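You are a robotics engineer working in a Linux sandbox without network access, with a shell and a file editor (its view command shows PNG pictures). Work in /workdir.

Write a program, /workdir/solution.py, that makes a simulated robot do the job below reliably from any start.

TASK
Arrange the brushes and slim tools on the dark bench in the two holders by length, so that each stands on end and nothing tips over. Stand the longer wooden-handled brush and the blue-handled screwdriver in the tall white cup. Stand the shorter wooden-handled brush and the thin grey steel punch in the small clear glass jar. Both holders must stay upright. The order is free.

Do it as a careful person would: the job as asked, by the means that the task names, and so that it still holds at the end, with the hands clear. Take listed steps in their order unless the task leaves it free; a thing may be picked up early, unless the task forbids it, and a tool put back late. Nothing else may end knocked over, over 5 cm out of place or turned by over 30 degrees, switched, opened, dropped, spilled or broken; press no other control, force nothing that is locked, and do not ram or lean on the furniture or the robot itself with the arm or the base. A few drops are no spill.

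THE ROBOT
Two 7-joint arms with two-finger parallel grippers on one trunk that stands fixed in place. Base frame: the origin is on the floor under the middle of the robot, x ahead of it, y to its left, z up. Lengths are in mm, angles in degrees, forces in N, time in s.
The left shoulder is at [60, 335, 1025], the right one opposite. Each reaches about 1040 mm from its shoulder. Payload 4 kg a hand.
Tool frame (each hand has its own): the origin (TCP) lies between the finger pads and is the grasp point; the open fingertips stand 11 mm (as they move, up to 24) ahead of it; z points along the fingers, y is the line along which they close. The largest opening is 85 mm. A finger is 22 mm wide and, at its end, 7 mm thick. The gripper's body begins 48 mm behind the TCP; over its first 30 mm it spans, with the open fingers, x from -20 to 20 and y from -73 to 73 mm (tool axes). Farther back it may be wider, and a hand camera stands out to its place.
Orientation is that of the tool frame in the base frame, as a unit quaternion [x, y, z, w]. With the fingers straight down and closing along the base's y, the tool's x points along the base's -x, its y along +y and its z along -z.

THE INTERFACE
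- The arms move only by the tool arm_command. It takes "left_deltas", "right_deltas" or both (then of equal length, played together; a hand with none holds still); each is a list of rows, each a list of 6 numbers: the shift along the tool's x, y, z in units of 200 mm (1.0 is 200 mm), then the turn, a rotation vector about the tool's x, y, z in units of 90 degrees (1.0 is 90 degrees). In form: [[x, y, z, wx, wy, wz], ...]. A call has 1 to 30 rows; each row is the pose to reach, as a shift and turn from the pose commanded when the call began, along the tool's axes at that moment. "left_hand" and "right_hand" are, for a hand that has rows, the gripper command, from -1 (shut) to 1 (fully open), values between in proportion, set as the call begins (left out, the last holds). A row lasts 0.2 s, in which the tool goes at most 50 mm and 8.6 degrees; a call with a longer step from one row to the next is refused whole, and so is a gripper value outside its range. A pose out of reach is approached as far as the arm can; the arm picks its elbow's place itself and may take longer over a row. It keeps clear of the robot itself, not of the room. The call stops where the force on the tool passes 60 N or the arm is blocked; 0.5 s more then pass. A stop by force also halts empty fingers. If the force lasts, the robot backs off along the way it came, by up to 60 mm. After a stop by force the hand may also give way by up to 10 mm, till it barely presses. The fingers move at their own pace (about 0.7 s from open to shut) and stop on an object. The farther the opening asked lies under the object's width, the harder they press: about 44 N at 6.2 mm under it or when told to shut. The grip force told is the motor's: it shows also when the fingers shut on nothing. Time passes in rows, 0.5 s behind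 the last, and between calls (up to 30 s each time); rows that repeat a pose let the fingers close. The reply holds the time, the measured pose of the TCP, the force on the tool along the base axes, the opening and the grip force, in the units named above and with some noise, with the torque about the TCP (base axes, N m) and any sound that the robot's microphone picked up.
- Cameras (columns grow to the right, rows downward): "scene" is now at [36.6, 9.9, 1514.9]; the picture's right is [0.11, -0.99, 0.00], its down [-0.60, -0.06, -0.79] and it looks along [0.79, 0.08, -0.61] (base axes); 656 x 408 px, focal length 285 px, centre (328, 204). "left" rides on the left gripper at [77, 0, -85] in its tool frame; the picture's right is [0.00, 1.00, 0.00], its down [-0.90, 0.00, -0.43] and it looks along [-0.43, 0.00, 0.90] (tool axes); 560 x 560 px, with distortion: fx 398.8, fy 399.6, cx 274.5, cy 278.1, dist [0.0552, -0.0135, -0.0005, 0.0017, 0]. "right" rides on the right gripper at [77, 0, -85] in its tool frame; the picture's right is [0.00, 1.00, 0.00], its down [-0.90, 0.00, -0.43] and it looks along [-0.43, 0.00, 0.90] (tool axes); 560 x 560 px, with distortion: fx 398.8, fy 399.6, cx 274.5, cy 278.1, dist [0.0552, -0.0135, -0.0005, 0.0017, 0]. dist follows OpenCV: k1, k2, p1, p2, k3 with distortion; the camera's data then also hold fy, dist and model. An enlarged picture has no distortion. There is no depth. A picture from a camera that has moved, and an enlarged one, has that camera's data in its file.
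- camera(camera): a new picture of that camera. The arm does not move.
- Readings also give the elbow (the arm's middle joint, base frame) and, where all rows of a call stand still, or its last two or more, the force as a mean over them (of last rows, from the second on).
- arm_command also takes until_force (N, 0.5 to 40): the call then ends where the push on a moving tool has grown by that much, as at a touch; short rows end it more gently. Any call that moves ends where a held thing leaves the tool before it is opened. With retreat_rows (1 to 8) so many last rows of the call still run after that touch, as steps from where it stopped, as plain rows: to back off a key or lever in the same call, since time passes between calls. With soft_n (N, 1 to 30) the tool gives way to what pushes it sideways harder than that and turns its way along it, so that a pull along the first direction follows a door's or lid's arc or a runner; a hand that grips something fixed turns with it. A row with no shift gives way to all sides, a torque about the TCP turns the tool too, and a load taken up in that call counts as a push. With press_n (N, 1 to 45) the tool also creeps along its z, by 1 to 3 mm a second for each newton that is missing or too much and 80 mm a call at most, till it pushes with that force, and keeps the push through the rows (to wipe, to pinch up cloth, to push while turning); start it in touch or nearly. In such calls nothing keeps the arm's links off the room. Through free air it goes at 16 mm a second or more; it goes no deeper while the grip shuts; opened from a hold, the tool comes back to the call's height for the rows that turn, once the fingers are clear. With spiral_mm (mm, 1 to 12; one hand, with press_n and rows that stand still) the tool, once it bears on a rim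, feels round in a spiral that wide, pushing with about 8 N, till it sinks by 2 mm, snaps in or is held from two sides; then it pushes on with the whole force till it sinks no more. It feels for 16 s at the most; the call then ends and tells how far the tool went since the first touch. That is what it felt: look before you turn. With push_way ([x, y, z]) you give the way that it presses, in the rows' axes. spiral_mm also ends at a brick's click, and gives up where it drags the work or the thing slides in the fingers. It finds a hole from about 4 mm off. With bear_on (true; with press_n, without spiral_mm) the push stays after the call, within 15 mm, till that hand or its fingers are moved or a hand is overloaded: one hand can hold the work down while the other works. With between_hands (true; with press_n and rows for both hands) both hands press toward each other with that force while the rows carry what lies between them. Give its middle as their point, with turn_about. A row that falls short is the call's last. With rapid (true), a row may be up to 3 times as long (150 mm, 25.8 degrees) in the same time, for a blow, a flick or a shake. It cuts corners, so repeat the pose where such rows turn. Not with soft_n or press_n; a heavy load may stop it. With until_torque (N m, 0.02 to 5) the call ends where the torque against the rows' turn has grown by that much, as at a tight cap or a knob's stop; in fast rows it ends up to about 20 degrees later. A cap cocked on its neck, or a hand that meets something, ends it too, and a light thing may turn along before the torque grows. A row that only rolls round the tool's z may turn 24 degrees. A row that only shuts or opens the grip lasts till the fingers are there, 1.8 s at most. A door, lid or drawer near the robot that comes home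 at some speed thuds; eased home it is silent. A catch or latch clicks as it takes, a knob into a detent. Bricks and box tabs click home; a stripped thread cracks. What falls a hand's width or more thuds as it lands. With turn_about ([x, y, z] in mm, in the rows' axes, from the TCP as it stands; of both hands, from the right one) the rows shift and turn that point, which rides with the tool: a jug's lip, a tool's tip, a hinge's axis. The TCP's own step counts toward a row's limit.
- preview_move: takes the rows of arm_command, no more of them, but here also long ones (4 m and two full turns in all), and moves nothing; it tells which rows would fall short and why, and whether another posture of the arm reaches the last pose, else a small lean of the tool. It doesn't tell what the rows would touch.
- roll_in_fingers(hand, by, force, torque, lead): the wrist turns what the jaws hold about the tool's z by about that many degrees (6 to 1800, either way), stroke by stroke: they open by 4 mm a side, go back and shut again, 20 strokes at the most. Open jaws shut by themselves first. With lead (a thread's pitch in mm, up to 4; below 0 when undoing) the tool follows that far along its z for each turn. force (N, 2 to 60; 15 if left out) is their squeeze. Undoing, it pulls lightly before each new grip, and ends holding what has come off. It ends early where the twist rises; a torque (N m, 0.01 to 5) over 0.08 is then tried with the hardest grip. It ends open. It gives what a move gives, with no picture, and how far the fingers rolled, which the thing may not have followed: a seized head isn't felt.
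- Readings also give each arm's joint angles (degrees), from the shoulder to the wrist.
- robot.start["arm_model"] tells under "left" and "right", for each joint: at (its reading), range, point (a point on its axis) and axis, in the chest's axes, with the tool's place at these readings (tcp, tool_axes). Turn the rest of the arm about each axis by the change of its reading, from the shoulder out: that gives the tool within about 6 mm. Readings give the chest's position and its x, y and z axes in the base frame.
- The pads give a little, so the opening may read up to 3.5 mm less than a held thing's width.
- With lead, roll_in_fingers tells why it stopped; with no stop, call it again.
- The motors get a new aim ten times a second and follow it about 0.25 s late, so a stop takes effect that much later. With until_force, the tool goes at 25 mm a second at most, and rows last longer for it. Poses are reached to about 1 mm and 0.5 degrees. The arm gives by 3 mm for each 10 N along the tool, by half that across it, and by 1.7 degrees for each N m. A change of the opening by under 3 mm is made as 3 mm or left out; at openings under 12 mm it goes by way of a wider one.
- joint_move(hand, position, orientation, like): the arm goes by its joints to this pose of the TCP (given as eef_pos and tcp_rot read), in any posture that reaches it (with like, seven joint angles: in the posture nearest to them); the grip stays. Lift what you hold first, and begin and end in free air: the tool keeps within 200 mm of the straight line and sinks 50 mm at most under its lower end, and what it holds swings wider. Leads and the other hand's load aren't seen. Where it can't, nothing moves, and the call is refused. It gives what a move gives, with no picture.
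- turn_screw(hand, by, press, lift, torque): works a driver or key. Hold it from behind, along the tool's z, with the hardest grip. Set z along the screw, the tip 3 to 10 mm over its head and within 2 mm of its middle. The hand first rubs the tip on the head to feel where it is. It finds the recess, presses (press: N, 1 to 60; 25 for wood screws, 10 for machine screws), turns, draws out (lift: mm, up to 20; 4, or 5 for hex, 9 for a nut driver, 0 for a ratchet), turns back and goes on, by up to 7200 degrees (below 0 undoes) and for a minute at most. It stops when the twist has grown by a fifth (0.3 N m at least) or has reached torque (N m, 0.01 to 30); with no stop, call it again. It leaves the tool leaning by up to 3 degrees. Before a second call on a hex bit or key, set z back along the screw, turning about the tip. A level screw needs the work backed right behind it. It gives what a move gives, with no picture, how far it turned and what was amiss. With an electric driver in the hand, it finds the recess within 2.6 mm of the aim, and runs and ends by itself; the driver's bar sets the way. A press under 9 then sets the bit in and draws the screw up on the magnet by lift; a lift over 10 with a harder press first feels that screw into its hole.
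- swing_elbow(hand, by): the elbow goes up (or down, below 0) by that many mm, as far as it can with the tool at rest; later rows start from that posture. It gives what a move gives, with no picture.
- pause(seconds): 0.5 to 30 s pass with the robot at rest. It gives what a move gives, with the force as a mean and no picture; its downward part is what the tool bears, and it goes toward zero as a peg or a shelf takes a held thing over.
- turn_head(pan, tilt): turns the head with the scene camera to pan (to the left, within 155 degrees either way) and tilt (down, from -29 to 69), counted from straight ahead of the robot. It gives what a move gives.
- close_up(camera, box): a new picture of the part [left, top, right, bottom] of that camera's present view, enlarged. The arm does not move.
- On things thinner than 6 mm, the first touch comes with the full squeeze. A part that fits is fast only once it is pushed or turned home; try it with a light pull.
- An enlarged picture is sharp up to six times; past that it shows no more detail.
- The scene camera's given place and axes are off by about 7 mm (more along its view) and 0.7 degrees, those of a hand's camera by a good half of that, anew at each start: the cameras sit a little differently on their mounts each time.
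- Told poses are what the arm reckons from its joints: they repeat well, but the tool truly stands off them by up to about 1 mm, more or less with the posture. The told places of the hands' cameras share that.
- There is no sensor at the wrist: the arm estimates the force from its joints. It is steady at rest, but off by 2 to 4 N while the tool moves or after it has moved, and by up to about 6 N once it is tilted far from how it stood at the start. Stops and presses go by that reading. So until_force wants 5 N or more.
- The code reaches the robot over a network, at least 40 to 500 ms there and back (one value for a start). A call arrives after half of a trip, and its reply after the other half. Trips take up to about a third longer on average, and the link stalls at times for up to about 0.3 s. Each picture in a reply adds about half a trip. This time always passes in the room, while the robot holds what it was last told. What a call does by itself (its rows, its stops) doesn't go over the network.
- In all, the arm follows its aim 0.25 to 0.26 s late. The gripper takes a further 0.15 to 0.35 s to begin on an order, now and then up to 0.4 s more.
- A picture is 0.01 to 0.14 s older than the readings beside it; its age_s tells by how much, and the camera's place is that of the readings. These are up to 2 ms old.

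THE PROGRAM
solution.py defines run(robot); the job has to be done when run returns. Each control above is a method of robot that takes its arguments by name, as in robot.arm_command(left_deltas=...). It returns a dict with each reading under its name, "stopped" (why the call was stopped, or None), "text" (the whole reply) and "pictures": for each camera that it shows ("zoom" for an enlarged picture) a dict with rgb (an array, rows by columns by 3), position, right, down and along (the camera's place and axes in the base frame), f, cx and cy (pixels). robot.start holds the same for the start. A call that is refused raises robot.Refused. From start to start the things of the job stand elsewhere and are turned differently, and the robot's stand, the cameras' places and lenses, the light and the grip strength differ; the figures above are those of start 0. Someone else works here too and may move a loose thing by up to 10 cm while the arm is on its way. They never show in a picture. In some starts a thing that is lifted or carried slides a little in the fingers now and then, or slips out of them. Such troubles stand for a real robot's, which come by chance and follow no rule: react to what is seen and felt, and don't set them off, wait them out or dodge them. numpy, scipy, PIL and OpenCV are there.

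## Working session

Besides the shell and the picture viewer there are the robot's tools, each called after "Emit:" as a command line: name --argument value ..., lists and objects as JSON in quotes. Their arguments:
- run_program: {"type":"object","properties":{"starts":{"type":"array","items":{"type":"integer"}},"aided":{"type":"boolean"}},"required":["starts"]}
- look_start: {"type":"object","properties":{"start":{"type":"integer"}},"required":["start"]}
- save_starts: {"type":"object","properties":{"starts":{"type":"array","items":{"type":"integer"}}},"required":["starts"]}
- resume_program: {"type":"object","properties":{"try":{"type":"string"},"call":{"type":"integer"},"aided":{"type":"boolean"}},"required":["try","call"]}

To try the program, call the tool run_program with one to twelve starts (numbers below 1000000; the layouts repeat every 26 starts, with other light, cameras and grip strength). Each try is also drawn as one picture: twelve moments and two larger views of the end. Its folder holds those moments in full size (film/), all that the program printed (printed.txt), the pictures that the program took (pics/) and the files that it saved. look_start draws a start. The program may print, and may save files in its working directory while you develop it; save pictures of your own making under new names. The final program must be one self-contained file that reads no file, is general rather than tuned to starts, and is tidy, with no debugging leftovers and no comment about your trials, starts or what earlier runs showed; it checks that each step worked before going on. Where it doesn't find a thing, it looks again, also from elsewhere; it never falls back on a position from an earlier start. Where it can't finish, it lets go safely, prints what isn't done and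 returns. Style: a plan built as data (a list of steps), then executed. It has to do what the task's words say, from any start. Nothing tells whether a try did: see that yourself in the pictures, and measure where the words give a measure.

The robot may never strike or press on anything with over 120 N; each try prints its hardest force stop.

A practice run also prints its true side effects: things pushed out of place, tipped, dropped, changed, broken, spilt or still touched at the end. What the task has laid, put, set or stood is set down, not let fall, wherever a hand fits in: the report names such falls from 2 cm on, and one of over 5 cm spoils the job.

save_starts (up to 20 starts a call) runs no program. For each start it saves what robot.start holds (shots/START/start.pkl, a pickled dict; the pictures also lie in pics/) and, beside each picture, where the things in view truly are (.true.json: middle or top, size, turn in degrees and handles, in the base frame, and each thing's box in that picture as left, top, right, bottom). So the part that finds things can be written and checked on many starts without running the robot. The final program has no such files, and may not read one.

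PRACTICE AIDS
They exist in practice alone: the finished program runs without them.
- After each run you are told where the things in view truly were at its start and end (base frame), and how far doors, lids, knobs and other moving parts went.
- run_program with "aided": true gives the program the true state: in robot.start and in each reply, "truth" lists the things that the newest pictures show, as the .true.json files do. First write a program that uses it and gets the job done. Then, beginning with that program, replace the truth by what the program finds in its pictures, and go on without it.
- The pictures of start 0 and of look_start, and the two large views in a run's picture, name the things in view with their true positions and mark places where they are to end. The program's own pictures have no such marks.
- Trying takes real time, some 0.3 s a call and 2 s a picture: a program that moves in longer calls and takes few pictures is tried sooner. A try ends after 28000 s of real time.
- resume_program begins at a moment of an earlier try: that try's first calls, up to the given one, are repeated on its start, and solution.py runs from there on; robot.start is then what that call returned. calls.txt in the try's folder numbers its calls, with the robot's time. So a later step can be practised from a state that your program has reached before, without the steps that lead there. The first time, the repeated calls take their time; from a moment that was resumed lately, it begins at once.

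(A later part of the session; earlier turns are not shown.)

```bash
cd /workdir/dev; cat p1_shapes.py p2_arm.py
```

```text
"""Stand two brushes, a screwdriver and a punch on end in a cup and a jar.

Each thing is gripped near one end with the fingers tilted toward its other end (its foot), turned
upright, lowered into its holder until it touches the floor, leant against the rim and let go.
Lengths are in mm, angles in degrees, poses are 4 x 4 matrices in the base frame.
"""
import itertools
from collections import Counter
from copy import copy
from dataclasses import dataclass, field, replace

import cv2
import numpy as np
from scipy.spatial import ConvexHull
from scipy.spatial.transform import Rotation

BENCH = 860.0
ALONG, ACROSS, UP = np.eye(3)


class Trouble(Exception):
    """A step did not work."""


class Upset(Trouble):
    """Something was touched or has fallen, so that the holders may have shifted."""


class Lost(Trouble):
    """A thing is not to be found anywhere; that counts as several setbacks."""
    weight = 4


# ---------------------------------------------------------------- poses

def unit(v):
    v = np.asarray(v, float)
    return v / np.maximum(np.linalg.norm(v, axis=-1, keepdims=True), 1e-9)


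def heading(degrees):
    a = np.radians(degrees)
    return np.stack([np.cos(a), np.sin(a), np.zeros_like(a)], -1)


def bearing(v):
    return np.degrees(np.arctan2(v[..., 1], v[..., 0]))


def pose(rotation=None, position=(0, 0, 0)):
    rotation = np.eye(3) if rotation is None else rotation
    position = np.asarray(position, float)
    T = np.zeros(np.broadcast_shapes(rotation.shape[:-2], position.shape[:-1]) + (4, 4))
    T[..., :3, :3], T[..., :3, 3], T[..., 3, 3] = rotation, position, 1.0
    return T


def turn(axis, degrees):
    """Rotation matrices about an axis."""
    vector = unit(axis) * np.radians(np.asarray(degrees, float))[..., None]
    return Rotation.from_rotvec(vector.reshape(-1, 3)).as_matrix().reshape(vector.shape + (3,))


def axes(z, x):
    """The rotation whose z is the given one and whose x is nearest to the given one."""
    z = unit(z)
    x = unit(x - z * np.sum(z * x, -1, keepdims=True))
    return np.stack([x, np.cross(z, x), np.broadcast_to(z, x.shape)], -1)


def shifted(T, by):
    return pose(T[..., :3, :3], T[..., :3, 3] + by)


def apply(T, points):
    return points @ np.swapaxes(T[..., :3, :3], -1, -2) + T[..., None, :3, 3]


def gap(A, B):
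    """Shift and rotation vector from pose A to pose B, along A's axes."""
    D = np.linalg.inv(A) @ B
    return D[:3, 3], Rotation.from_matrix(D[:3, :3]).as_rotvec(degrees=True)


def apart(A, B):
    """How much two poses differ, in mm; a degree counts as 2 mm."""
    shift, spin = gap(A, B)
    return max(np.linalg.norm(shift), 2 * np.linalg.norm(spin))


def lifted(points, height=0.0):
    """Points (x, y) with a height."""
    return np.concatenate([points, np.full_like(points[..., :1], height)], -1)


def between(A, B, count):
    shift, spin = gap(A, B)
    share = np.linspace(0, 1, count)[:, None]
    return A @ pose(Rotation.from_rotvec(share * spin, degrees=True).as_matrix(), share * shift)


# ---------------------------------------------------------------- the things

@dataclass
class Part:
    """A convex piece of a thing that is stretched along the thing's x."""
    colour: str
    corners: np.ndarray

    def __post_init__(self):
        self.low, self.high = self.corners.min(0), self.corners.max(0)
        self.faces = ConvexHull(self.corners).equations

    def hides(self, eye, points, margin):
        """Whether this piece, grown by the margin, lies between the eye and each point."""
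        start = self.faces[:, :3] @ eye + self.faces[:, 3] - margin
        slope = (points - eye) @ self.faces[:, :3].T
        crossing = -start / np.where(slope == 0, 1e-9, slope)
        return np.where(slope < 0, crossing, 0).max(1) < np.where(slope >= 0, crossing, 1).min(1).clip(max=1)


def block(colour, x0, x1, half_width, z0, z1, chamfer=3.0):
    low, high = np.array([x0, -half_width, z0]), np.array([x1, half_width, z1])
    signs = np.array(list(itertools.product((-1, 1), repeat=3)))
    halves = (high - low) / 2 - chamfer * (1 - np.eye(3))
    return Part(colour, (low + high) / 2 + (halves[:, None] * signs).reshape(-1, 3))


def shank(colour, sides, *stations):
    a = np.arange(sides) * 2 * np.pi / sides
    return Part(colour, np.array([(x, r * np.cos(t), r * np.sin(t)) for x, r in stations for t in a]))


@dataclass
class Rod:
    """A slim thing; its frame lies in its middle, with x toward the bristles or the tip."""
    name: str
    parts: list
    feet: tuple          # the ends (signs along x) on which it may stand
    grip_at: float       # distance of the grip from the other end
    holds: tuple         # the places along x at which it may be gripped to be laid elsewhere, the best first
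    rolls: tuple = (0,)  # the turns about x in which it can lie

    def __post_init__(self):
        self.corners = np.vstack([p.corners for p in self.parts])
        self.length = np.ptp(self.corners[:, 0])
        skin, capsules = [self.corners], []
        for p in self.parts:
            middle, half = (p.low + p.high) / 2, (p.high - p.low) / 2
            rim = p.corners[np.abs(p.corners[:, 0] - middle[0]) < half[0] + 1e-6]
            ring = cv2.convexHull(rim[:, 1:].astype(np.float32))[:, 0]
            for x in np.arange(p.low[0] + 4, p.high[0] - 3, 6.0):
                skin.append(np.column_stack([np.full(len(ring), x), ring]))
            radius = half[2] + 0.7
            along, across = max(half[0] - radius / 2, 0), max(half[1] - half[2], 0)
            for y in {-across, across}:
                capsules.append((middle + [-along, y, 0], middle + [along, y, 0], radius))
        self.skin = np.vstack(skin)
        self.capsules = np.array([c[:2] for c in capsules])
        self.capsule_radii = np.array([c[2] for c in capsules])
        beads = [(a + (b - a) * s, r) for a, b, r in capsules
                 for s in np.linspace(0, 1, 2 + int(np.linalg.norm(b - a) / 12))]
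        self.beads = np.array([[*centre, r] for centre, r in beads])
        body, xs = self.parts[0], np.arange(-self.length / 2 - 15, self.length / 2 + 16, 7.0)
        self.colour, self.width = body.colour, np.ptp(self.corners[:, 1:], axis=0).max()
        self.stations = np.outer(xs, [1, 0, 0]) + [0, 0, (body.low[2] + body.high[2]) / 2]
        painted = np.any([(p.low[0] < xs) & (xs < p.high[0]) for p in self.parts if p.colour == self.colour], 0)
        self.paint = np.where(painted, 1 / painted.sum(), -0.6 / (~painted).sum())

    def resting(self, R, point, height):
        """The pose with this rotation and middle, raised or lowered till its lowest corner is at this height."""
        return pose(R, point * [1, 1, 0] + UP * (height - (R[..., 2, :] @ self.corners.T).min(-1))[..., None])

    def section(self, station):
        """Corners of the pieces that pads at this place along x would meet."""
        return np.vstack([p.corners for p in self.parts if p.low[0] < station + 6 and p.high[0] > station - 6])

    def lying(self, numbers):
        """Poses on the bench from x, y, yaw and roll."""
        numbers = np.asarray(numbers, float)
        return self.resting(turn(UP, numbers[..., 2]) @ turn(ALONG, numbers[..., 3]), numbers[..., :3], BENCH)


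@dataclass
class Holder:
    name: str
    radius: float
    wall: float
    height: float
    floor: float

    def __post_init__(self):
        self.top, self.bore = BENCH + self.height, self.radius - self.wall
        base = self.radius * heading(np.arange(0, 360, 20))
        self.rim = base + UP * self.height
        self.corners = np.vstack([base, self.rim])


ANY_SIDE = (0, 90, 180, 270)
SHORT_BRUSH = Rod("short brush", [block("wood", -65, 65, 6, 0, 12), block("dark", 43, 65, 8, -12, 0),
                                  block("wood", -61, -41, 6, -12, 0)], (1, -1), 17, (0, -51, 52), ANY_SIDE)
LONG_BRUSH = Rod("long brush", [block("wood", -100, 100, 11, 2, 15), block("brass", 25, 95, 9, -15, 2),
                                block("wood", -94, -75, 10, -15, 2)], (1, -1), 24, (0, -85, 76), ANY_SIDE)
PUNCH = Rod("punch", [shank("dark", 6, (-70, 5), (-68, 6), (20, 6)), shank("steel", 6, (20, 1.5), (70, 1.5))],
            (1,), 28, (-25, -55, 5))
SCREWDRIVER = Rod("screwdriver", [shank("blue", 6, (-90, 7), (-88, 10), (-80, 14), (-70, 14)),
                                  shank("dark", 6, (-70, 14), (-40, 14)),
                                  shank("blue", 6, (-40, 14), (-20, 14), (-5, 10)),
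                                  shank("blue", 6, (-5, 10), (10, 12)),
                                  shank("steel", 6, (10, 3), (90, 3))], (1,), 21, (-55, -72, -30))
CUP = Holder("cup", 45.0, 3.2, 150.0, 4.5)
JAR = Holder("jar", 27.0, 2.0, 90.0, 4.2)
RODS = {r.name: r for r in (LONG_BRUSH, SHORT_BRUSH, SCREWDRIVER, PUNCH)}
HOLDERS = {h.name: h for h in (CUP, JAR)}
THINGS = {**HOLDERS, **RODS}
TASKS = ((SHORT_BRUSH, JAR), (PUNCH, JAR), (LONG_BRUSH, CUP), (SCREWDRIVER, CUP))


# ---------------------------------------------------------------- the arms

HANDS = ("left", "right")
SHOULDER = {"left": np.array([60.0, 335.0, 1025.0]), "right": np.array([60.0, -335.0, 1025.0])}
SIGNS = {"left": np.array([-1, 1, 1, 1, 1, 1, 1]), "right": np.array([1, 1, -1, 1, -1, 1, -1])}
LINKS = (420.8, 314.4, 309.5)
JOINT_LOW = np.array([-168, -118, -168, 16, -168, -110, -168])
JOINT_HIGH = np.array([168, 118, 168, 139, 168, 110, 168])
SWIVELS = np.radians(np.arange(-50, 51, 10))
FLANGE = np.diag([-1.0, -1.0, 1.0])
FULL_OPENING = 85.0
PAD_HALF_WIDTH = 11.0


def forward(hand, joints):
    """Tool pose, elbow and wrist for joint angles."""
    q = joints * SIGNS[hand]
    R, point, points = np.eye(3), SHOULDER[hand], []
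    for i in range(7):
        R = R @ turn((0, 1, 0) if i % 2 else UP, q[..., i])
        if i % 2:
            point = point + LINKS[i // 2] * R[..., 2]
            points.append(point)
    return pose(R @ FLANGE, point), points[0], points[1]


def wrapped(degrees):
    return (degrees + 180) % 360 - 180


def zyz(R):
    """Both sets of z-y-z angles of rotations."""
    tilt = np.arccos(np.clip(R[..., 2, 2], -1, 1))
    first = np.degrees(np.stack([np.arctan2(R[..., 1, 2], R[..., 0, 2]), tilt,
                                 np.arctan2(R[..., 2, 1], -R[..., 2, 0])], -1))
    return first, wrapped(first * [1, -1, 1] + [180, 0, 180])


def postures(hand, T):
    """Joint angles for tool poses, by swivel and wrist flip, with their strain (inf: no posture), elbows, wrists."""
    R = T[..., None, :3, :3]
    wrist = T[..., None, :3, 3] - LINKS[2] * R[..., 2]
    span = np.linalg.norm(wrist - SHOULDER[hand], axis=-1, keepdims=True)
    line = (wrist - SHOULDER[hand]) / span
    rise = unit(UP - line * line[..., 2:])
    ahead = (span ** 2 + LINKS[0] ** 2 - LINKS[1] ** 2) / (2 * span)
    out = np.sqrt(np.maximum(LINKS[0] ** 2 - ahead ** 2, 1.0))
    elbow = SHOULDER[hand] + ahead * line + out * (np.cos(SWIVELS)[:, None] * rise
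                                                   + np.sin(SWIVELS)[:, None] * np.cross(line, rise))
    upper, fore = unit(elbow - SHOULDER[hand]), unit(wrist - elbow)
    hinge = unit(np.cross(upper, fore))
    bend = np.degrees(np.arccos(np.clip(np.sum(upper * fore, -1, keepdims=True), -1, 1)))
    one, other = zyz(np.stack([np.cross(hinge, upper), hinge, upper], -1))
    shoulder = np.where(np.abs(one[..., 2:]) <= 90, one, other)
    flips = zyz(np.stack([np.cross(hinge, fore), hinge, fore], -2) @ R @ FLANGE)
    q = np.concatenate([np.concatenate([shoulder, bend, flip], -1) for flip in flips], -2) * SIGNS[hand]
    room = np.minimum(q - JOINT_LOW, JOINT_HIGH - q)
    strain = (np.sum(np.maximum(1 - room / 25, 0) ** 2, -1) + 2 * np.maximum(1 - np.abs(q[..., 5]) / 25, 0)
              + np.tile(SWIVELS, 2) ** 2)
    elbow = np.concatenate([elbow, elbow], -2)
    return q, np.where(room.min(-1) >= 0, strain, np.inf), elbow, np.broadcast_to(wrist, elbow.shape)


def fingertip(opening):
    """How far the fingertips stand ahead of the TCP."""
    return np.sqrt(57.2 ** 2 - (opening / 2 - 6) ** 2) - 33


def finger_beads(opening):
    """Balls (x, y, z, radius) in the tool frame that cover the fingers."""
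    tip, y = fingertip(opening), opening / 2
    pad = [(x, y + 3.5, tip - back, 4.5) for x in (-7, 0, 7) for back in (4, 11, 19, 27, 35)]
    backing = [(0, y + 7, tip - back, 7.5) for back in (13, 23, 33)]
    beads = np.array(pad + backing)
    return np.vstack([beads, beads * [1, -1, 1, 1]])


def body_beads(opening):
    """Balls in the tool frame that cover the rest of the hand, its cameras and the wrist."""
    share = np.linspace(0, 1, 4)[:, None]
    tip, y = fingertip(opening), opening / 2
    outer = (1 - share) * [0, y + 22, tip - 52, 14] + share * [0, 54 + y / 6, -72 - y / 2.5, 14]
    inner = (1 - share) * [0, y + 6, tip - 48, 16] + share * [0, 14, -84, 21]
    side = np.vstack([outer, inner, [(0, 24, -90, 22), (58, 30, -155, 22)]])
    middle = [(0, 0, -68, 20), (80, 0, -101, 22), (55, 0, -116, 10), (58, 0, -155, 22)]
    barrel = [(0, 0, z, 43) for z in range(-128, -250, -28)] + [(0, 0, -275, 52), (0, 0, -310, 55)]
    return np.vstack([side, side * [1, -1, 1, 1], middle, barrel])


def link_beads(hand, elbow, wrist):
    share = np.linspace(0, 1, 6)[:, None]
    elbow, wrist = elbow[..., None, :], wrist[..., None, :]
    centres = np.concatenate([elbow + share * (wrist - elbow), elbow + 0.6 * share * (SHOULDER[hand] - elbow)], -2)
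    return centres, np.full(12, 58.0)


def segment_distance(points, a, b):
    share = np.clip((points - a) @ (b - a) / max((b - a) @ (b - a), 1e-9), 0, 1)
    return np.linalg.norm(points - a - share[..., None] * (b - a), axis=-1)


@dataclass
class Load:
    """What a hand holds: the thing, its pose in the tool frame, the end to go down and where along x it is gripped."""
    rod: Rod
    grip: np.ndarray
    foot: int
    station: float

    def __post_init__(self):
        self.width = np.ptp(self.rod.section(self.station)[:, 1:] @ self.grip[1, 1:3])

    def beads(self):
        return np.column_stack([apply(self.grip, self.rod.beads[:, :3]), self.rod.beads[:, 3]])

    def foot_point(self):
        return apply(self.grip, self.foot * self.rod.length / 2 * ALONG[None])[0]

    def twin(self):
        """What the fingers may hold instead: a brush the other way round, a six-sided tool by its flats."""
        if len(self.rod.feet) == 1:
            return replace(self, grip=self.grip @ pose(turn(ALONG, 30)))
        half_turn = pose(turn(np.cross(ALONG, self.grip[1, :3]), 180))
        return Load(self.rod, self.grip @ half_turn, -self.foot, -self.station)


SHARP, LOOSE, VAGUE = 2.0, 12.0, 25.0  # how far a place may be off: seen from near, just let go, otherwise
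BERTH = 100.0  # a holder is passed at this distance or above its top, since someone else may have moved it


@dataclass
class World:
    """Where things are believed to be."""
    places: dict = field(default_factory=dict)   # name: pose (a holder's frame is the middle of its base)
    doubt: dict = field(default_factory=dict)    # name: how far the place may be off
    inside: dict = field(default_factory=dict)   # name of a rod: name of the holder it stands in
    bench: object = None

    def contents(self, name):
        return [rod for rod, holder in self.inside.items() if holder == name and rod in self.places]

    def is_sharp(self, *names):
        return all(self.doubt.get(name) == SHARP for name in names)

    def put(self, name, T, doubt):
        """Note a thing's place on the bench; what stands in it goes along."""
        for rod in self.contents(name):
            shift = T[:3, 3] - self.places[name][:3, 3]
            self.places[rod] = shifted(self.places[rod], shift)
            if np.linalg.norm(shift) > LOOSE:
                self.doubt[rod] = LOOSE
        self.places[name], self.doubt[name] = T, doubt
        self.inside.pop(name, None)

    def let_go(self, load, tool, doubt):
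        """Note where a load ends when it leaves the fingers: in a holder under its foot, or else on the bench."""
        name, T, foot = load.rod.name, tool @ load.grip, apply(tool, load.foot_point()[None])[0]
        for holder in HOLDERS.values():
            if holder.name in self.places and np.linalg.norm((foot - self.places[holder.name][:3, 3])[:2]) < holder.bore:
                self.put(name, load.rod.resting(T[:3, :3], T[:3, 3], BENCH + holder.floor), doubt)
                self.inside[name] = holder.name
                return
        self.put(name, load.rod.lying([*T[:2, 3], bearing(T[:3, 0]), 0]), doubt)

    def without(self, *names):
        return replace(self, places={n: T for n, T in self.places.items() if n not in names})

    def clearance(self, centres, radii):
        """Least distance of sets of balls (last axis but one) to the things."""
        least = np.full(centres.shape[:-1], 1000.0)
        for name, T in self.places.items():
            if name in HOLDERS:
                h = HOLDERS[name]
                across = np.linalg.norm(centres[..., :2] - T[:2, 3], axis=-1) - h.radius + h.wall / 2
                distance = np.hypot(across, np.maximum(centres[..., 2] - h.top + h.wall / 2, 0)) - h.wall / 2
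            else:
                rod = RODS[name]
                distance = np.min([segment_distance(centres, *apply(T, ends)) - r
                                   for ends, r in zip(rod.capsules, rod.capsule_radii)], 0)
            least = np.minimum(least, distance - self.doubt.get(name, 0))
        return (least - radii).min(-1)

    def clear_of(self, poses, beads):
        """Least distance to the things of balls that ride along these poses."""
        return self.clearance(apply(poses, beads[:, :3]), beads[:, 3]).min()

    def berth(self, centres, radii):
        """Least distance to the space round the holders that is better kept clear of."""
        least = np.full(centres.shape[:-1], 1000.0)
        for name in self.places.keys() & HOLDERS.keys():
            h = HOLDERS[name]
            top = BENCH + max([h.height] + [h.floor + RODS[rod].length for rod in self.contents(name)])
            across = np.linalg.norm(centres[..., :2] - self.places[name][:2, 3], axis=-1) - h.radius - BERTH
            least = np.minimum(least, np.maximum(across, centres[..., 2] - top))
        return (least - radii).min(-1)

    def room(self, centres, radii):
        """Least distance to the things, the bench top, the wall behind it and the robot's trunk and head."""
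        trunk = segment_distance(centres, np.array([-20.0, 0, 800]), np.array([-20.0, 0, 1520])) - 130
        fixed = np.minimum(centres[..., 2] - BENCH, trunk)
        if self.bench:
            fixed = np.minimum(fixed, self.bench.to_wall(centres))
        return np.minimum((fixed - radii).min(-1), self.clearance(centres, radii))


def hand_beads(opening, load=None):
    if load:
        return np.vstack([finger_beads(load.width), body_beads(load.width), load.beads()])
    return np.vstack([finger_beads(opening), body_beads(opening)])


def crowding(distance, wanted):
    return 2 * np.maximum(1 - distance / wanted, 0) ** 2


def best_posture(hand, poses, world, near=None):
    """The easiest posture that serves a run of close poses: its cost and its joint angles at the first."""
    q, strain, elbow, wrist = postures(hand, np.asarray(poses))
    cost = strain.max(0)
    if not np.isfinite(cost).any():
        return np.inf, None
    if len(q) > 1:
        jump = np.abs(np.diff(q, axis=0)).max((0, 2))
        cost = np.where(jump < 40, cost + jump / 40, np.inf)
    room = world.room(*link_beads(hand, elbow, wrist)).min(0)
    cost = np.where(room > 25, cost + 2 * crowding(room, 110), np.inf)
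    if near is not None:
        cost = cost + np.abs(q[0] - near) @ [1, 1, 0.5, 1, 1, 1, 0.5] / 250
    best = int(np.argmin(cost))
    return cost[best], q[0, best]


def arm_room(hand, joints, beads, world):
    """The room that the hand has, the room that the links have, and the hand's berth."""
    T, elbow, wrist = forward(hand, joints)
    balls = apply(T, beads[:, :3]), beads[:, 3]
    return np.stack([world.room(*balls), world.room(*link_beads(hand, elbow, wrist)), world.berth(*balls)], -1)


# Margins for the three kinds of room, and how fast they have to grow away from the ends of a way; the widest first.
WIDTHS = (((30, 30, 10), (0.15, 0.15, 0.6)), ((30, 30, 0), (0.15, 0.15, 0.1)),
          ((30, 30, -np.inf), 0.15), ((12, 12, -np.inf), 0.02))


def route(hand, start, goal, beads, world, margin, widening):
    """Joint angles to pass through, or None; away from its ends, the way has to widen to the margin."""
    ends = np.array([start, goal])
    at_ends = arm_room(hand, ends, beads, world) - 3
    end_points = forward(hand, ends)[0][:, :3, 3]

    def free(a, b):
        joints = np.linspace(a, b, 3 + int(np.abs(b - a).sum() / 3))
        away = np.linalg.norm(forward(hand, joints)[0][:, None, :3, 3] - end_points, axis=-1)
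        needed = np.minimum(margin, (at_ends + np.multiply(widening, away[..., None])).min(1))
        return bool(np.all(arm_room(hand, joints, beads, world) >= needed))

    def raised(joints, height):
        T = forward(hand, joints)[0]
        homeward = unit((SHOULDER[hand] - T[:3, 3]) * [1, 1, 0])
        for back in (0, 0.5, 1):
            q, strain = postures(hand, shifted(T, height * (UP + back * homeward)))[:2]
            change = np.where(np.isfinite(strain), np.abs(q - joints).sum(-1), np.inf)
            if change.min() < 60 + height / 2:
                return q[np.argmin(change)]
        return joints + np.array([0, -1, 0, 0, 0, 0, 0]) * height / 10 * np.cos(np.radians(joints[2]))

    if free(start, goal):
        return [goal]
    heights = (0, 40, 90, 150, 220, 300)
    firsts = {h: q for h in heights if free(start, q := raised(start, h) if h else start)}
    lasts = {h: q for h in heights if free(q := raised(goal, h) if h else goal, goal)}
    pairs = sorted(itertools.product(firsts, lasts), key=sum)
    for a, b in pairs:
        if free(firsts[a], lasts[b]):
            return [firsts[a]] * (a > 0) + [lasts[b]] * (b > 0) + [goal]
    chance = np.random.default_rng(0)
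    for _ in range(150 if pairs else 0):
        a, b = pairs[chance.integers(len(pairs))]
        via = firsts[a] + chance.random(7) * (lasts[b] - firsts[a]) + chance.normal(0, 15, 7)
        via = np.clip(via, JOINT_LOW, JOINT_HIGH)
        if free(firsts[a], via) and free(via, lasts[b]):
            return [firsts[a]] * (a > 0) + [via] + [lasts[b]] * (b > 0) + [goal]
    return None
```

```bash
cd /workdir/dev; cat p4_plan.py
```

```text
# ---------------------------------------------------------------- planning

TILTS = (35, 27, 43, 18, 10)
CAMERA_IN_TOOL = pose(axes([-0.431, 0, 0.902], np.array([0.0, 1, 0])), [77, 0, -85])


@dataclass(frozen=True)
class Style:
    """How a lying thing is taken: fingers tilted toward the foot, and turned off its length by skew."""
    hand: str
    foot: int
    tilt: float
    skew: float = 0.0
    hold: float = None  # for a thing that is only to be laid elsewhere: where along x it is gripped

    def kind(self):
        return self.hand, self.foot, self.tilt, self.hold


@dataclass
class Grip:
    style: Style
    high: np.ndarray
    near: np.ndarray
    at: np.ndarray
    joints: np.ndarray
    opening: float
    load: Load
    cost: float


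@dataclass
class Insertion:
    approach: np.ndarray
    hover: np.ndarray
    deep: np.ndarray
    rest: np.ndarray
    away: np.ndarray
    joints: np.ndarray
    cost: float
    slack: float


@dataclass
class Laying:
    high: np.ndarray
    at: np.ndarray
    joints: np.ndarray
    cost: float
    useful: bool


def nominal_load(rod, lying, style):
    """The tool pose that grips a lying thing square to its length, and the load that results."""
    station = -style.foot * (rod.length / 2 - rod.grip_at) if style.hold is None else style.hold
    ahead = style.foot * unit(lying[:3, 0] * [1, 1, 0])
    across = np.cross(UP, ahead)
    sideways = rod.section(station) @ lying[:3, :3].T @ across
    point = apply(lying, np.array([[station, 0, 0]]))[0] + across * (sideways.max() + sideways.min()) / 2
    width, sine, cosine = np.ptp(sideways), np.sin(np.radians(style.tilt)), np.cos(np.radians(style.tilt))
    R = axes(sine * ahead - cosine * UP, ahead)
    lowest = BENCH + (1.0 if rod is PUNCH else 3.0)
    height = lowest + fingertip(width) * cosine + PAD_HALF_WIDTH * abs(sine)
    T = pose(R, point - R[:, 2] * (height - point[2]) / cosine)
    return T, point, Load(rod, np.linalg.inv(T) @ lying, style.foot, station)


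def plan_grip(rod, lying, style, world, near=None):
    """The way to a grip in this style, or None."""
    others = world.without(rod.name)
    square, point, load = nominal_load(rod, lying, style)
    at = pose(None, point) @ pose(turn(UP, style.skew)) @ pose(None, -point) @ square
    skew = np.radians(abs(style.skew))
    opening = load.width / np.cos(skew) + 24 * np.tan(skew) + 18
    homeward = unit((SHOULDER[style.hand] - at[:3, 3]) * [1, 1, 0])
    for back in (0.0, 0.4, 0.8):
        slope = UP + back * homeward
        poses = [shifted(at, h * slope) for h in (130, 85)] + [shifted(at, 40 * (UP + back * homeward / 2)), at]
        cost, joints = best_posture(style.hand, poses, others, near)
        if joints is None:
            continue
        path = np.concatenate([between(a, b, 4) for a, b in zip(poses, poses[1:])])
        room = min(others.clear_of(path, hand_beads(opening)), others.clear_of(path, hand_beads(load.width)),
                   others.clear_of(path[:1], hand_beads(FULL_OPENING)))
        if room > 3 and others.clear_of(path, load.beads()) > min(others.clear_of(lying, rod.beads) - 2, 5):
            cost += crowding(room, 30) + crowding(room, BERTH) / 4 + back + abs(style.skew) / 15
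            return Grip(style, poses[0], poses[2], at, joints, opening, load, cost)
    return None


def standing(load, facing, spot, height, lean=0.0, toward=UP):
    """Tool pose that faces this way and holds the load on end over a spot, its lowest point at this height."""
    in_tool = axes(-load.foot * load.grip[:3, 0], UP)
    R = turn(np.cross(UP, toward), lean) @ axes(UP, heading(facing)) @ in_tool.T
    foot = R @ load.foot_point()
    lowest = (apply(load.grip, load.rod.corners) @ R[2]).min()
    return pose(R, (np.asarray(spot) - foot) * [1, 1, 0] + UP * (height - lowest))


def plan_insertion(hand, load, holder, world, near=None, thorough=True):
    """The best way to stand the load in the holder, or None."""
    others = world.without(load.rod.name)
    contents = others.contents(holder.name)
    vessel = World({n: world.places[n] for n in [holder.name] + contents})
    around = others.without(holder.name, *contents)
    centre, floor = world.places[holder.name][:3, 3], BENCH + holder.floor
    skin = apply(load.grip, load.rod.skin)
    body = hand_beads(load.width + 10)

    def hand_room(poses):
        return vessel.clearance(apply(poses, body[:, :3]), body[:, 3])

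    def course(facing, spot):
        hover, deep = standing(load, facing, spot, holder.top + 15), standing(load, facing, spot, floor + 8)
        return [shifted(hover, -45 * heading(facing))] + list(between(hover, deep, 5))

    def leaning(facing, spot):
        """The pose nearest to the wall in which the load leans outward; the first thing leans to a side."""
        toward = unit(spot - centre) if contents else max(heading(facing + np.array([90, -90])), key=centre.dot)
        for lean in (5, 2.5, 0) if contents else (10, 8, 0):
            slide = np.arange(-14, 30, 0.5)[:, None] * toward
            poses = standing(load, facing, spot + slide, floor, lean, toward)
            fits = (vessel.clearance(apply(poses, skin), 0) > 2) & (hand_room(poses) > 1.5)
            fits &= np.linalg.norm((spot + slide - centre)[:, :2], axis=1) < holder.bore
            if fits.any():
                return poses[np.flatnonzero(fits)[-1]]
        return standing(load, facing, spot, floor)

    def freest_spot(facing):
        drops = np.linspace(0, holder.height - holder.floor, 4)[:, None] * UP
        sweep = (apply(standing(load, facing, np.zeros(3), floor), skin[::2]) + drops[:, None]).reshape(-1, 3)
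        spot, reach = centre, holder.bore - 4
        for _ in range(3):
            spots = spot + lifted(np.array(list(itertools.product(np.linspace(-reach, reach, 7), repeat=2))))
            spots = spots[np.linalg.norm(spots - centre, axis=1) < holder.bore]
            slack = np.minimum(vessel.clearance(sweep + spots[:, None] * [1, 1, 0], 0),
                               hand_room(standing(load, facing, spots, floor)) + 5)
            spot, reach = spots[np.argmax(slack)], reach / 3
        return spot, slack.max()

    radial = bearing(centre - SHOULDER[hand])
    options = []
    for facing in radial + np.array([0, 8, -8, 16, -16, 25, -25, 35, -35, 50, -50, 65, -65, 85, -85]):
        poses = course(facing, centre)
        cost, joints = best_posture(hand, poses, others, near)
        if joints is not None:
            room = around.clear_of(np.array(poses), hand_beads(0, load))
            tops = [apply(world.places[n], RODS[n].corners) for n in contents]
            behind = sum(max(0.5 - unit((c[np.argmax(c[:, 2])] - centre) * [1, 1, 0]) @ heading(facing), 0) for c in tops)
            if room > 6:
                options.append((cost + crowding(room, 40) + 2 * behind, facing))
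    best = None
    for cost, facing in sorted(options)[:5 if thorough else 3]:
        if best and (cost > best.cost or not thorough):
            break
        spot, slack = freest_spot(facing)
        if slack < 2:
            continue
        poses, rest = course(facing, spot), leaning(facing, spot)
        away = shifted(rest, -70 * rest[:3, 2] + 10 * UP)
        joints = best_posture(hand, poses + [rest, away], others, near)[1]
        path = np.array(poses + [rest, away])
        if joints is None or around.clear_of(path, body) < 5 or vessel.clear_of(path, body) < 0:
            continue
        cost += crowding(slack, 9)
        if not best or cost < best.cost:
            best = Insertion(poses[0], poses[1], poses[-1], rest, away, joints, cost, slack)
    return best


def insertion_costs(rod, lying, holder, world):
    """For each style of grip from which the thing could be stood in the holder, what that costs."""
    costs = {}
    for hand, foot, tilt in itertools.product(HANDS, rod.feet, TILTS):
        style = Style(hand, foot, tilt)
        way = plan_insertion(hand, nominal_load(rod, lying, style)[2], holder, world, thorough=False)
        if way:
            costs[style] = way.cost + abs(tilt - TILTS[0]) / (12 if rod is PUNCH else 20)
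    return costs


def plan_direct(rod, lying, costs, world, skews=(0, 12, -12)):
    """The best grip from which the thing can go straight to its holder, or None."""
    best = None
    for style, cost in sorted(costs.items(), key=lambda item: item[1]):
        for skew in skews:
            if best and cost + abs(skew) / 15 > best.cost:
                break
            grip = plan_grip(rod, lying, replace(style, skew=skew), world)
            if grip and (not best or grip.cost + cost < best.cost):
                grip.cost += cost
                best = grip
    return best


def plan_laying(hand, load, world, costs, start):
    """The best way to lay the load down near a pose, if possible so that it can go to its holder from there."""
    rod, others = load.rod, world.without(load.rod.name)
    length = load.grip[:3, 0]
    attitude = axes(unit(-UP + length * length[2]), length).T @ load.grip[:3, :3]
    roll = np.degrees(np.arctan2(attitude[2, 1], attitude[1, 1]))
    easiest = dict(sorted(costs.items(), key=lambda item: item[1])[:5])
    beads = np.vstack([hand_beads(load.width + 16), load.beads()])
    options = np.array([(*spot, yaw, roll) for spot in world.bench.spots(50, 60) for yaw in range(0, 360, 30)])
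    options = options[world.bench.is_bare(apply(rod.lying(options), rod.stations)).all(1)]
    efforts = (np.linalg.norm(options[:, :2] - start[:2, 3], axis=1) / 250
               + np.abs(wrapped(options[:, 2] - bearing(start[:3, 0]))) / 180)
    found = []
    for i in np.argsort(efforts)[:700]:
        lying = rod.lying(options[i])
        at = lying @ np.linalg.inv(load.grip)
        poses = np.array([shifted(at, h * UP) for h in (70, 35, 0)])
        cost, joints = best_posture(hand, poses, others)
        if joints is None or (room := others.clear_of(poses, beads)) < 25:
            continue
        cost += crowding(room, BERTH)
        onward = plan_direct(rod, lying, easiest, others, skews=(0,))
        found.append(Laying(poses[0], at, joints, efforts[i] + cost + (onward.cost if onward else 50), bool(onward)))
        if sum(laying.useful for laying in found) >= 20:
            break
    return min(found, key=lambda laying: laying.cost, default=None)


def plan_relay(rod, lying, costs, world, tried):
    """A grip by which the thing can be laid where a direct grip is possible, or None."""
    def drawback(grip):
        style = grip.style
        return grip.cost + ((style.tilt - 20) / 35) ** 2 + (style.hold != rod.holds[0]) + 2 * tried[style.kind()]

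    styles = itertools.product(HANDS, (1, -1), range(-30, 61, 15), range(-45, 46, 15), rod.holds)
    grips = filter(None, (plan_grip(rod, lying, Style(*values), world) for values in styles))
    for grip in sorted(grips, key=drawback)[:8]:
        laying = plan_laying(grip.style.hand, grip.load, world, costs, lying)
        if laying and laying.useful:
            return grip
    return None


FROM_ABOVE = list(itertools.product((88, 72, 58, 45), (230, 290, 380)))  # elevations and distances of the camera
PAST_A_LOAD = list(itertools.product((50, 38, 62), (240, 300, 380)))
FROM_AFAR = list(itertools.product((88, 70, 55, 42), (450, 550)))


def plan_looks(hand, target, size, world, near, load, stances):
    """Costs, tool poses, joint angles and lines of sight with which the hand's camera sees a ball of this size."""
    radial = bearing(target - SHOULDER[hand])
    beads = hand_beads(FULL_OPENING, load)
    in_the_way = World({n: T for n, T in world.places.items() if np.linalg.norm((T[:3, 3] - target)[:2]) > size})
    for (elevation, distance), swing, aside, spin in itertools.product(
            stances, (0, 25, -25, 55, -55), (-19, 19) if load else (0,), (1, -1)):
        ray = np.cos(np.radians(elevation)) * heading(radial + swing) - np.sin(np.radians(elevation)) * UP
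        R = axes(ray, spin * heading(radial + swing - 90)) @ turn(ACROSS, aside) @ turn(ALONG, -8)
        T = pose(R, target - distance * ray) @ np.linalg.inv(CAMERA_IN_TOOL)
        cost, joints = best_posture(hand, [T], world, near)
        balls = apply(T, beads[:, :3]), beads[:, 3]
        if joints is None or world.room(*balls) < 30:
            continue
        cost += np.clip((10 - world.berth(*balls)) / 10, 0, 3)
        sight = target + np.r_[np.linspace(-distance, -size - 20, 12), (BENCH - target[2]) / ray[2]][:, None] * ray
        cost += 2 * crowding(in_the_way.clearance(sight, 0), size + 10)
        cost += abs(stances[0][0] - elevation) / 40 + (distance - stances[0][1]) / 150
        if load:
            cost += min(crowding(world.bench.inset((T @ load.grip)[:3, 3]), 100), 2)
        yield cost, T, joints, distance * ray
```

```bash
cd /workdir/dev; cat p5_run.py
```

```text
# ---------------------------------------------------------------- moving

PARKED = np.array([[swing, 6, 0, 76, 0, 98, 0] for swing in (-85.0, -65.0, -45.0, -25.0)])  # an arm out to its side


class Arm:
    """One arm: its latest readings, what it holds, and checked moves."""

    def __init__(self, robot, hand, world):
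        self.robot, self.hand, self.world = robot, hand, world
        self.load, self.trail = None, []
        self.read(robot.start)

    def read(self, reply, aim=None):
        self.pose = pose(Rotation.from_quat(reply[f"{self.hand}_tcp_rot"]).as_matrix(), reply[f"{self.hand}_eef_pos"])
        self.aim = aim if aim is not None and not reply["stopped"] and apart(self.pose, aim) < 10 else self.pose
        self.joints = np.array(reply[f"{self.hand}_joint angles"])
        self.width = reply[f"{self.hand}_width"]
        if self.load and self.width < 0.5 * self.load.width:
            load, self.load = self.load, None
            self.world.let_go(load, self.pose, VAGUE)
            raise Upset(f"the {load.rod.name} slipped out of the fingers")
        return reply["stopped"]

    def command(self, aim, rows, **options):
        return self.read(self.robot.arm_command(**{f"{self.hand}_deltas": rows}, **options), aim)

    def set_opening(self, opening):
        if abs(opening - self.width) > 1:
            order = float(np.clip(2 * opening / FULL_OPENING - 1, -1, 1))
            self.command(self.aim, [[0.0] * 6] * 3, **{f"{self.hand}_hand": order})

    def grasp(self, load):
        """Shut the fingers and check by their opening that they hold this load or its twin."""
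        opening, twin = self.width, load.twin()
        self.set_opening(0)
        if abs(twin.width - self.width) < abs(load.width - self.width) - 0.3:
            load = twin
        if not load.width - 3.5 < self.width < load.width + 2:
            self.set_opening(opening)
            self.world.doubt[load.rod.name] = VAGUE
            raise Trouble(f"the fingers missed the {load.rod.name}")
        self.load = load
        del self.world.places[load.rod.name], self.world.doubt[load.rod.name]

    def release(self, extra, way_out):
        """Open the fingers by a little and take them away."""
        load, self.load, self.trail = self.load, None, [way_out]
        self.world.let_go(load, self.pose, LOOSE)
        self.set_opening(load.width + extra)
        self.line(way_out, 8)

    def move(self, target, step=25.0, touch=None):
        """Go straight to a pose, by this many mm a row; with touch, stop at that force. Tells if it was stopped."""
        for _ in range(8):
            shift, spin = gap(self.aim, target)
            count = int(max(np.linalg.norm(shift) / step, np.linalg.norm(spin) / min(5.0, step))) + 1
            shares = np.minimum(np.arange(1, count + 2) / count, 1)[:30, None]
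            rows = np.hstack([shares * shift / 200, shares * spin / 90]).tolist()
            guard = {"until_force": touch} if touch else {}
            aim = between(self.aim, target, count + 1)[min(count, 30)]
            stopped = self.command(aim, rows, **guard)
            if stopped or count <= 30:
                return stopped
        return None

    def line(self, target, step=25.0, touch=None):
        """Go straight to a pose that has to be reached."""
        for _ in range(2):
            stopped = self.move(target, step, touch)
            if stopped:
                raise Upset(f"the {self.hand} hand was stopped: {stopped}")
            if apart(self.pose, target) < 3:
                self.trail.append(target)
                return
        raise Trouble(f"the {self.hand} hand fell short of its aim")

    def touch_down(self, target):
        """Lower the load till it bears, which has to happen about at this pose."""
        touched = self.move(shifted(target, 5 * UP), 3, touch=8) or self.move(shifted(target, -16 * UP), 0.8, touch=5)
        if not touched or self.pose[2, 3] > target[2, 3] + 12:
            raise Upset(f"the {self.load.rod.name} did not come to rest at the expected height")

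    def withdraw(self):
        """Go back up the way that the hand has come down."""
        while self.trail:
            T = self.trail[-1]
            if T[2, 3] > self.pose[2, 3] - 3 and apart(self.pose, T) > 3:
                self.move(T, 8)
            self.trail.pop()

    def hop(self, joints, T=None, splits=3):
        """One move by the joints; if the robot refuses it, go in halves, and in the end straight. Tells if stopped."""
        T = forward(self.hand, joints)[0] if T is None else T
        try:
            reply = self.robot.joint_move(hand=self.hand, position=T[:3, 3].tolist(), like=joints.tolist(),
                                          orientation=Rotation.from_matrix(T[:3, :3]).as_quat().tolist())
        except self.robot.Refused:
            if not splits:
                return self.move(T, 15)
            return self.hop((self.joints + joints) / 2, None, splits - 1) or self.hop(joints, T, splits - 1)
        return self.read(reply, T)

    def travel(self, target, joints):
        """Go by the joints, clear of all things, to a pose in the given posture."""
        if apart(self.pose, target) < 1.5:
            return
        problem = self.hand, self.joints, joints, hand_beads(self.width, self.load), self.world
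        corners = next(filter(None, (route(*problem, *width) for width in WIDTHS)), None)
        if not corners:
            raise Trouble(f"there is no free way for the {self.hand} arm")
        stations, last, self.trail = [], self.joints, []
        for corner in corners:
            count = int(np.max(np.abs(corner - last) / [35, 25, 50, 30, 50, 40, 70])) + 1
            stations += list(np.linspace(last, corner, count + 1)[1:])
            last = corner
        for station in stations:
            stopped = self.hop(station, target if station is stations[-1] else None)
            if stopped:
                self.trail = [shifted(self.pose, 60 * UP)]
                raise Upset(f"the {self.hand} arm was stopped: {stopped}")
        if apart(self.pose, target) > 8:
            raise Trouble(f"the {self.hand} arm did not arrive")
        self.trail = [target]

    def park(self):
        joints = PARKED[np.argmax(arm_room(self.hand, PARKED, hand_beads(FULL_OPENING), self.world).min(-1) > 40)]
        T = forward(self.hand, joints)[0]
        if apart(self.pose, T) > 30:
            self.travel(T, joints)


# ---------------------------------------------------------------- the job

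PATIENCE = 8  # setbacks with one thing after which it is given up


@dataclass
class Step:
    action: str
    things: tuple = ()

    def __str__(self):
        return " ".join([self.action, *(f"'{thing.name}'" for thing in self.things)])


class Job:
    """Builds the list of steps that remain to be done, and carries them out."""

    def __init__(self, robot):
        self.world = World()
        self.arms = {hand: Arm(robot, hand, self.world) for hand in HANDS}
        self.eyes = Eyes(robot, self.world, self.arms.values())
        self.mishaps = (Trouble, robot.Refused, ValueError, cv2.error)
        self.setbacks = Counter()                         # by the name of the thing
        self.tried = {name: Counter() for name in RODS}   # kinds of grip
        self.costs = {}                                   # of the styles of grip for the rod last fetched
        self.chances = 0                                  # insertions that may still be tried with the present grip
        self.doubted = None                               # the place at which a holder last seemed to be missing

    def plan(self):
        def postponement(task):
            return sum(self.setbacks[rod.name] for rod, holder in TASKS if holder is task[1]) // 3

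        arm = self.carrier()
        tasks = sorted((task for task in TASKS if task[0].name not in self.world.inside), key=postponement)
        tasks = [task for task in tasks if all(self.setbacks[thing.name] < PATIENCE for thing in task)]
        steps = [Step("withdraw")] if self.world.places else [Step("survey")]
        if arm:
            task = next((task for task in tasks if task[0] is arm.load.rod), None)
            if task and self.chances:
                steps += [Step("insert", task), Step("confirm", task[1:])]
                tasks = [other for other in tasks if other is not task]
            else:
                steps += [Step("lay", (arm.load.rod,))]
        holders = [(holder,) for holder in HOLDERS.values() if self.setbacks[holder.name] < PATIENCE]
        steps += [Step("locate", holder) for holder in holders]
        for task in tasks:
            steps += [Step("locate", task[:1]), Step("fetch", task), Step("insert", task), Step("confirm", task[1:])]
        return steps + [Step("confirm", holder) for holder in holders] + [Step("park")]

    def execute(self):
        """Carry out the plan; after a step that did not work, plan again from the state that it left."""
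        steps = self.plan()
        while steps and self.setbacks.total() < 5 * PATIENCE:
            step = steps.pop(0)
            try:
                getattr(self, step.action)(*step.things)
            except self.mishaps as trouble:
                print(f"{step}: {trouble}")
                self.setbacks[step.things[0].name if step.things else step.action] += getattr(trouble, "weight", 1)
                if isinstance(trouble, Upset):
                    self.world.doubt.update({name: LOOSE for name in HOLDERS if self.world.is_sharp(name)})
                steps = self.plan()

    def carrier(self):
        return next((arm for arm in self.arms.values() if arm.load), None)

    def withdraw(self):
        for arm in self.arms.values():
            arm.withdraw()

    def park(self, but=None):
        for arm in self.arms.values():
            if arm is not but:
                arm.park()

    def survey(self, wanted=None):
        self.park()
        return self.eyes.survey(wanted)

    def visit(self, target, size, stances, used, near=None):
        """Bring a hand's camera to a view of a target that is not among those used. Gives the arm, if any can."""
        arms = [self.carrier()] if self.carrier() else self.arms.values()
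        looks = [(cost, T, joints, arm, ray) for arm in arms for cost, T, joints, ray in
                 plan_looks(arm.hand, target, size, self.world, arm.joints if near is None else near, arm.load, stances)
                 if all(np.linalg.norm(ray - other) > 110 for other in used)]
        if not looks:
            return None
        _, T, joints, arm, ray = min(looks, key=lambda look: look[0])
        used.append(ray)
        self.park(but=arm)
        arm.travel(T, joints)
        if not arm.load:
            arm.set_opening(FULL_OPENING)
        return arm

    def look_at(self, thing, stances=FROM_ABOVE, near=None):
        """Look at a thing's place till it and what stands in it are seen from near. Tells if the thing was."""
        world, seen, used = self.world, False, []
        height, size = (thing.height, thing.radius) if thing.name in HOLDERS else (0, 40)
        for _ in range(3 if thing.name in world.places else 0):
            arm = self.visit(lifted(world.places[thing.name][:2, 3], BENCH + height), size, stances, used, near)
            seen |= bool(arm) and self.eyes.look(arm, thing) and world.is_sharp(thing.name)
            if not arm or (seen and world.is_sharp(*world.contents(thing.name))):
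                break
        return seen

    def search(self, thing):
        """Look for a thing where it was, then with the head camera, then from the hands all over the bench."""
        if self.look_at(thing) or (self.survey(thing) and self.look_at(thing)):
            return True
        spots, last = self.world.bench.spots(320, 130), self.world.places.get(thing.name, self.world.places.get(CUP.name))
        for spot in spots if last is None else sorted(spots, key=lambda spot: np.linalg.norm(spot - last[:2, 3])):
            arm = self.visit(lifted(spot, BENCH), 40, FROM_AFAR, [])
            if arm and self.eyes.look(arm, thing, anywhere=True) and self.look_at(thing):
                return True
        return False

    def locate(self, thing):
        """Make sure of a thing's place, and of what stands in it."""
        world = self.world
        if world.is_sharp(thing.name, *world.contents(thing.name)):
            return
        if not self.search(thing):
            raise Lost(f"the {thing.name} is not to be found")
        for name in world.contents(thing.name):
            if not world.is_sharp(name) and self.search(RODS[name]):
                raise Trouble(f"the {name} is not in the {thing.name}")

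    def confirm(self, holder):
        """See afresh that a holder stands upright with all that was put into it."""
        self.world.doubt.update(dict.fromkeys(self.world.contents(holder.name), LOOSE))
        self.locate(holder)

    def fetch(self, rod, holder):
        """Take a thing so that it can be stood in the holder; if it lies badly for that, first lay it elsewhere."""
        for _ in range(3):
            lying, tried = self.world.places[rod.name], self.tried[rod.name]
            self.costs = {style: cost + 0.6 * tried[style.kind()]
                          for style, cost in insertion_costs(rod, lying, holder, self.world).items()}
            grip = plan_direct(rod, lying, self.costs, self.world) or plan_relay(rod, lying, self.costs, self.world, tried)
            if not grip:
                break
            self.take(grip)
            if grip.style.hold is None:
                self.chances = 3
                return
            self.lay(rod)
            self.locate(rod)
        self.world.doubt[rod.name] = self.world.doubt[holder.name] = LOOSE
        raise Trouble(f"no grip on the {rod.name} serves to stand it in the {holder.name}")

    def aim_anew(self, arm, grip):
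        rod = grip.load.rod
        if not self.eyes.look(arm, rod):
            self.world.doubt[rod.name] = VAGUE
            raise Trouble(f"the {rod.name} is not where it was")
        better = plan_grip(rod, self.world.places[rod.name], grip.style, self.world, arm.joints)
        if not better or apart(better.at, grip.at) > 25:
            raise Trouble(f"the {rod.name} does not lie as the grip was planned")
        return better

    def take(self, grip):
        rod, arm, self.chances = grip.load.rod, self.arms[grip.style.hand], 0
        self.tried[rod.name][grip.style.kind()] += 1
        self.park(but=arm)
        arm.travel(grip.high, grip.joints)
        arm.set_opening(FULL_OPENING)
        grip = self.aim_anew(arm, grip)
        arm.set_opening(grip.opening)
        for _ in range(3):
            arm.line(grip.near)
            grip = self.aim_anew(arm, grip)
            if apart(arm.pose, grip.near) < 4:
                break
        arm.line(shifted(grip.at, 6 * UP), 5, touch=9)
        if rod is PUNCH:  # so thin that the fingertips have to feel for the bench
            arm.move(shifted(grip.at, -8 * UP), 0.7, touch=5)
        else:
            arm.move(grip.at, 2, touch=9)
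        arm.grasp(grip.load)
        arm.line(grip.near, 10)
        arm.line(grip.high)
        self.eyes.through(arm)

    def lay(self, rod):
        arm = self.carrier()
        laying = plan_laying(arm.hand, arm.load, self.world, self.costs, arm.pose @ arm.load.grip)
        if not laying:
            raise Trouble(f"there is no room to lay the {rod.name} down")
        arm.travel(laying.high, laying.joints)
        arm.line(shifted(laying.at, 20 * UP), 5, touch=9)
        arm.touch_down(laying.at)
        arm.release(16, laying.high)

    def way_in(self, arm, holder):
        way = plan_insertion(arm.hand, arm.load, holder, self.world, arm.joints)
        if not way:
            self.chances = 0
            raise Trouble(f"the {arm.load.rod.name} cannot be stood in the {holder.name} from this grip")
        return way

    def check_holder(self, view, holder):
        """Stop if the holder seems to be gone, unless a fresh look has already cleared that doubt."""
        place = self.world.places[holder.name]
        if (self.doubted is None or apart(self.doubted, place) > 5) and not self.eyes.may_be_there(view, holder):
            self.doubted = place
            raise Trouble(f"the {holder.name} seems to have moved")

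    def hover(self, arm, holder):
        """Bring the load's foot over its spot in the holder; if it slides in the fingers meanwhile, aim anew."""
        for _ in range(4):
            way, foot = self.way_in(arm, holder), arm.load.foot_point()
            arm.travel(way.approach, way.joints)
            self.check_holder(self.eyes.through(arm), holder)
            if np.linalg.norm(arm.load.foot_point() - foot) < 3:
                arm.line(way.hover, 15)
                self.eyes.through(arm)
                if np.linalg.norm(arm.load.foot_point() - foot) < 4:
                    return way
                arm.line(way.approach, 15)
        raise Trouble(f"the {arm.load.rod.name} does not keep still in the fingers")

    def insert(self, rod, holder):
        arm, self.chances = self.carrier(), self.chances - 1
        if not self.look_at(holder, PAST_A_LOAD, self.way_in(arm, holder).joints):
            self.world.doubt[holder.name], self.chances = VAGUE, 0
            raise Trouble(f"the {holder.name} is not where it was")
        way = self.hover(arm, holder)
        arm.line(between(way.hover, way.deep, 3)[1], 4, touch=8)
        self.check_holder(self.eyes.through(arm, follow=False), holder)
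        arm.line(way.deep, 4, touch=8)
        arm.touch_down(way.rest)
        arm.release(10, way.away)
        self.doubted = None

    def give_up_load(self):
        """Lower what a hand still holds till it bears, and let go of it there."""
        arm = self.carrier()
        if arm:
            above = arm.pose
            if arm.move(shifted(above, (BENCH - above[2, 3]) * UP), 4, touch=6):
                arm.release(16, above)

    def report(self):
        world = self.world
        open_points = [f"the {rod.name} was not seen to stand in the {holder.name}" for rod, holder in TASKS
                       if world.inside.get(rod.name) != holder.name or not world.is_sharp(rod.name, holder.name)]
        print("Not done: " + "; ".join(open_points) if open_points else "Done: all four stand in their holders.")


def run(robot):
    job = Job(robot)
    try:
        job.execute()
        job.give_up_load()
    except job.mishaps as trouble:
        print(trouble)
    job.report()
```

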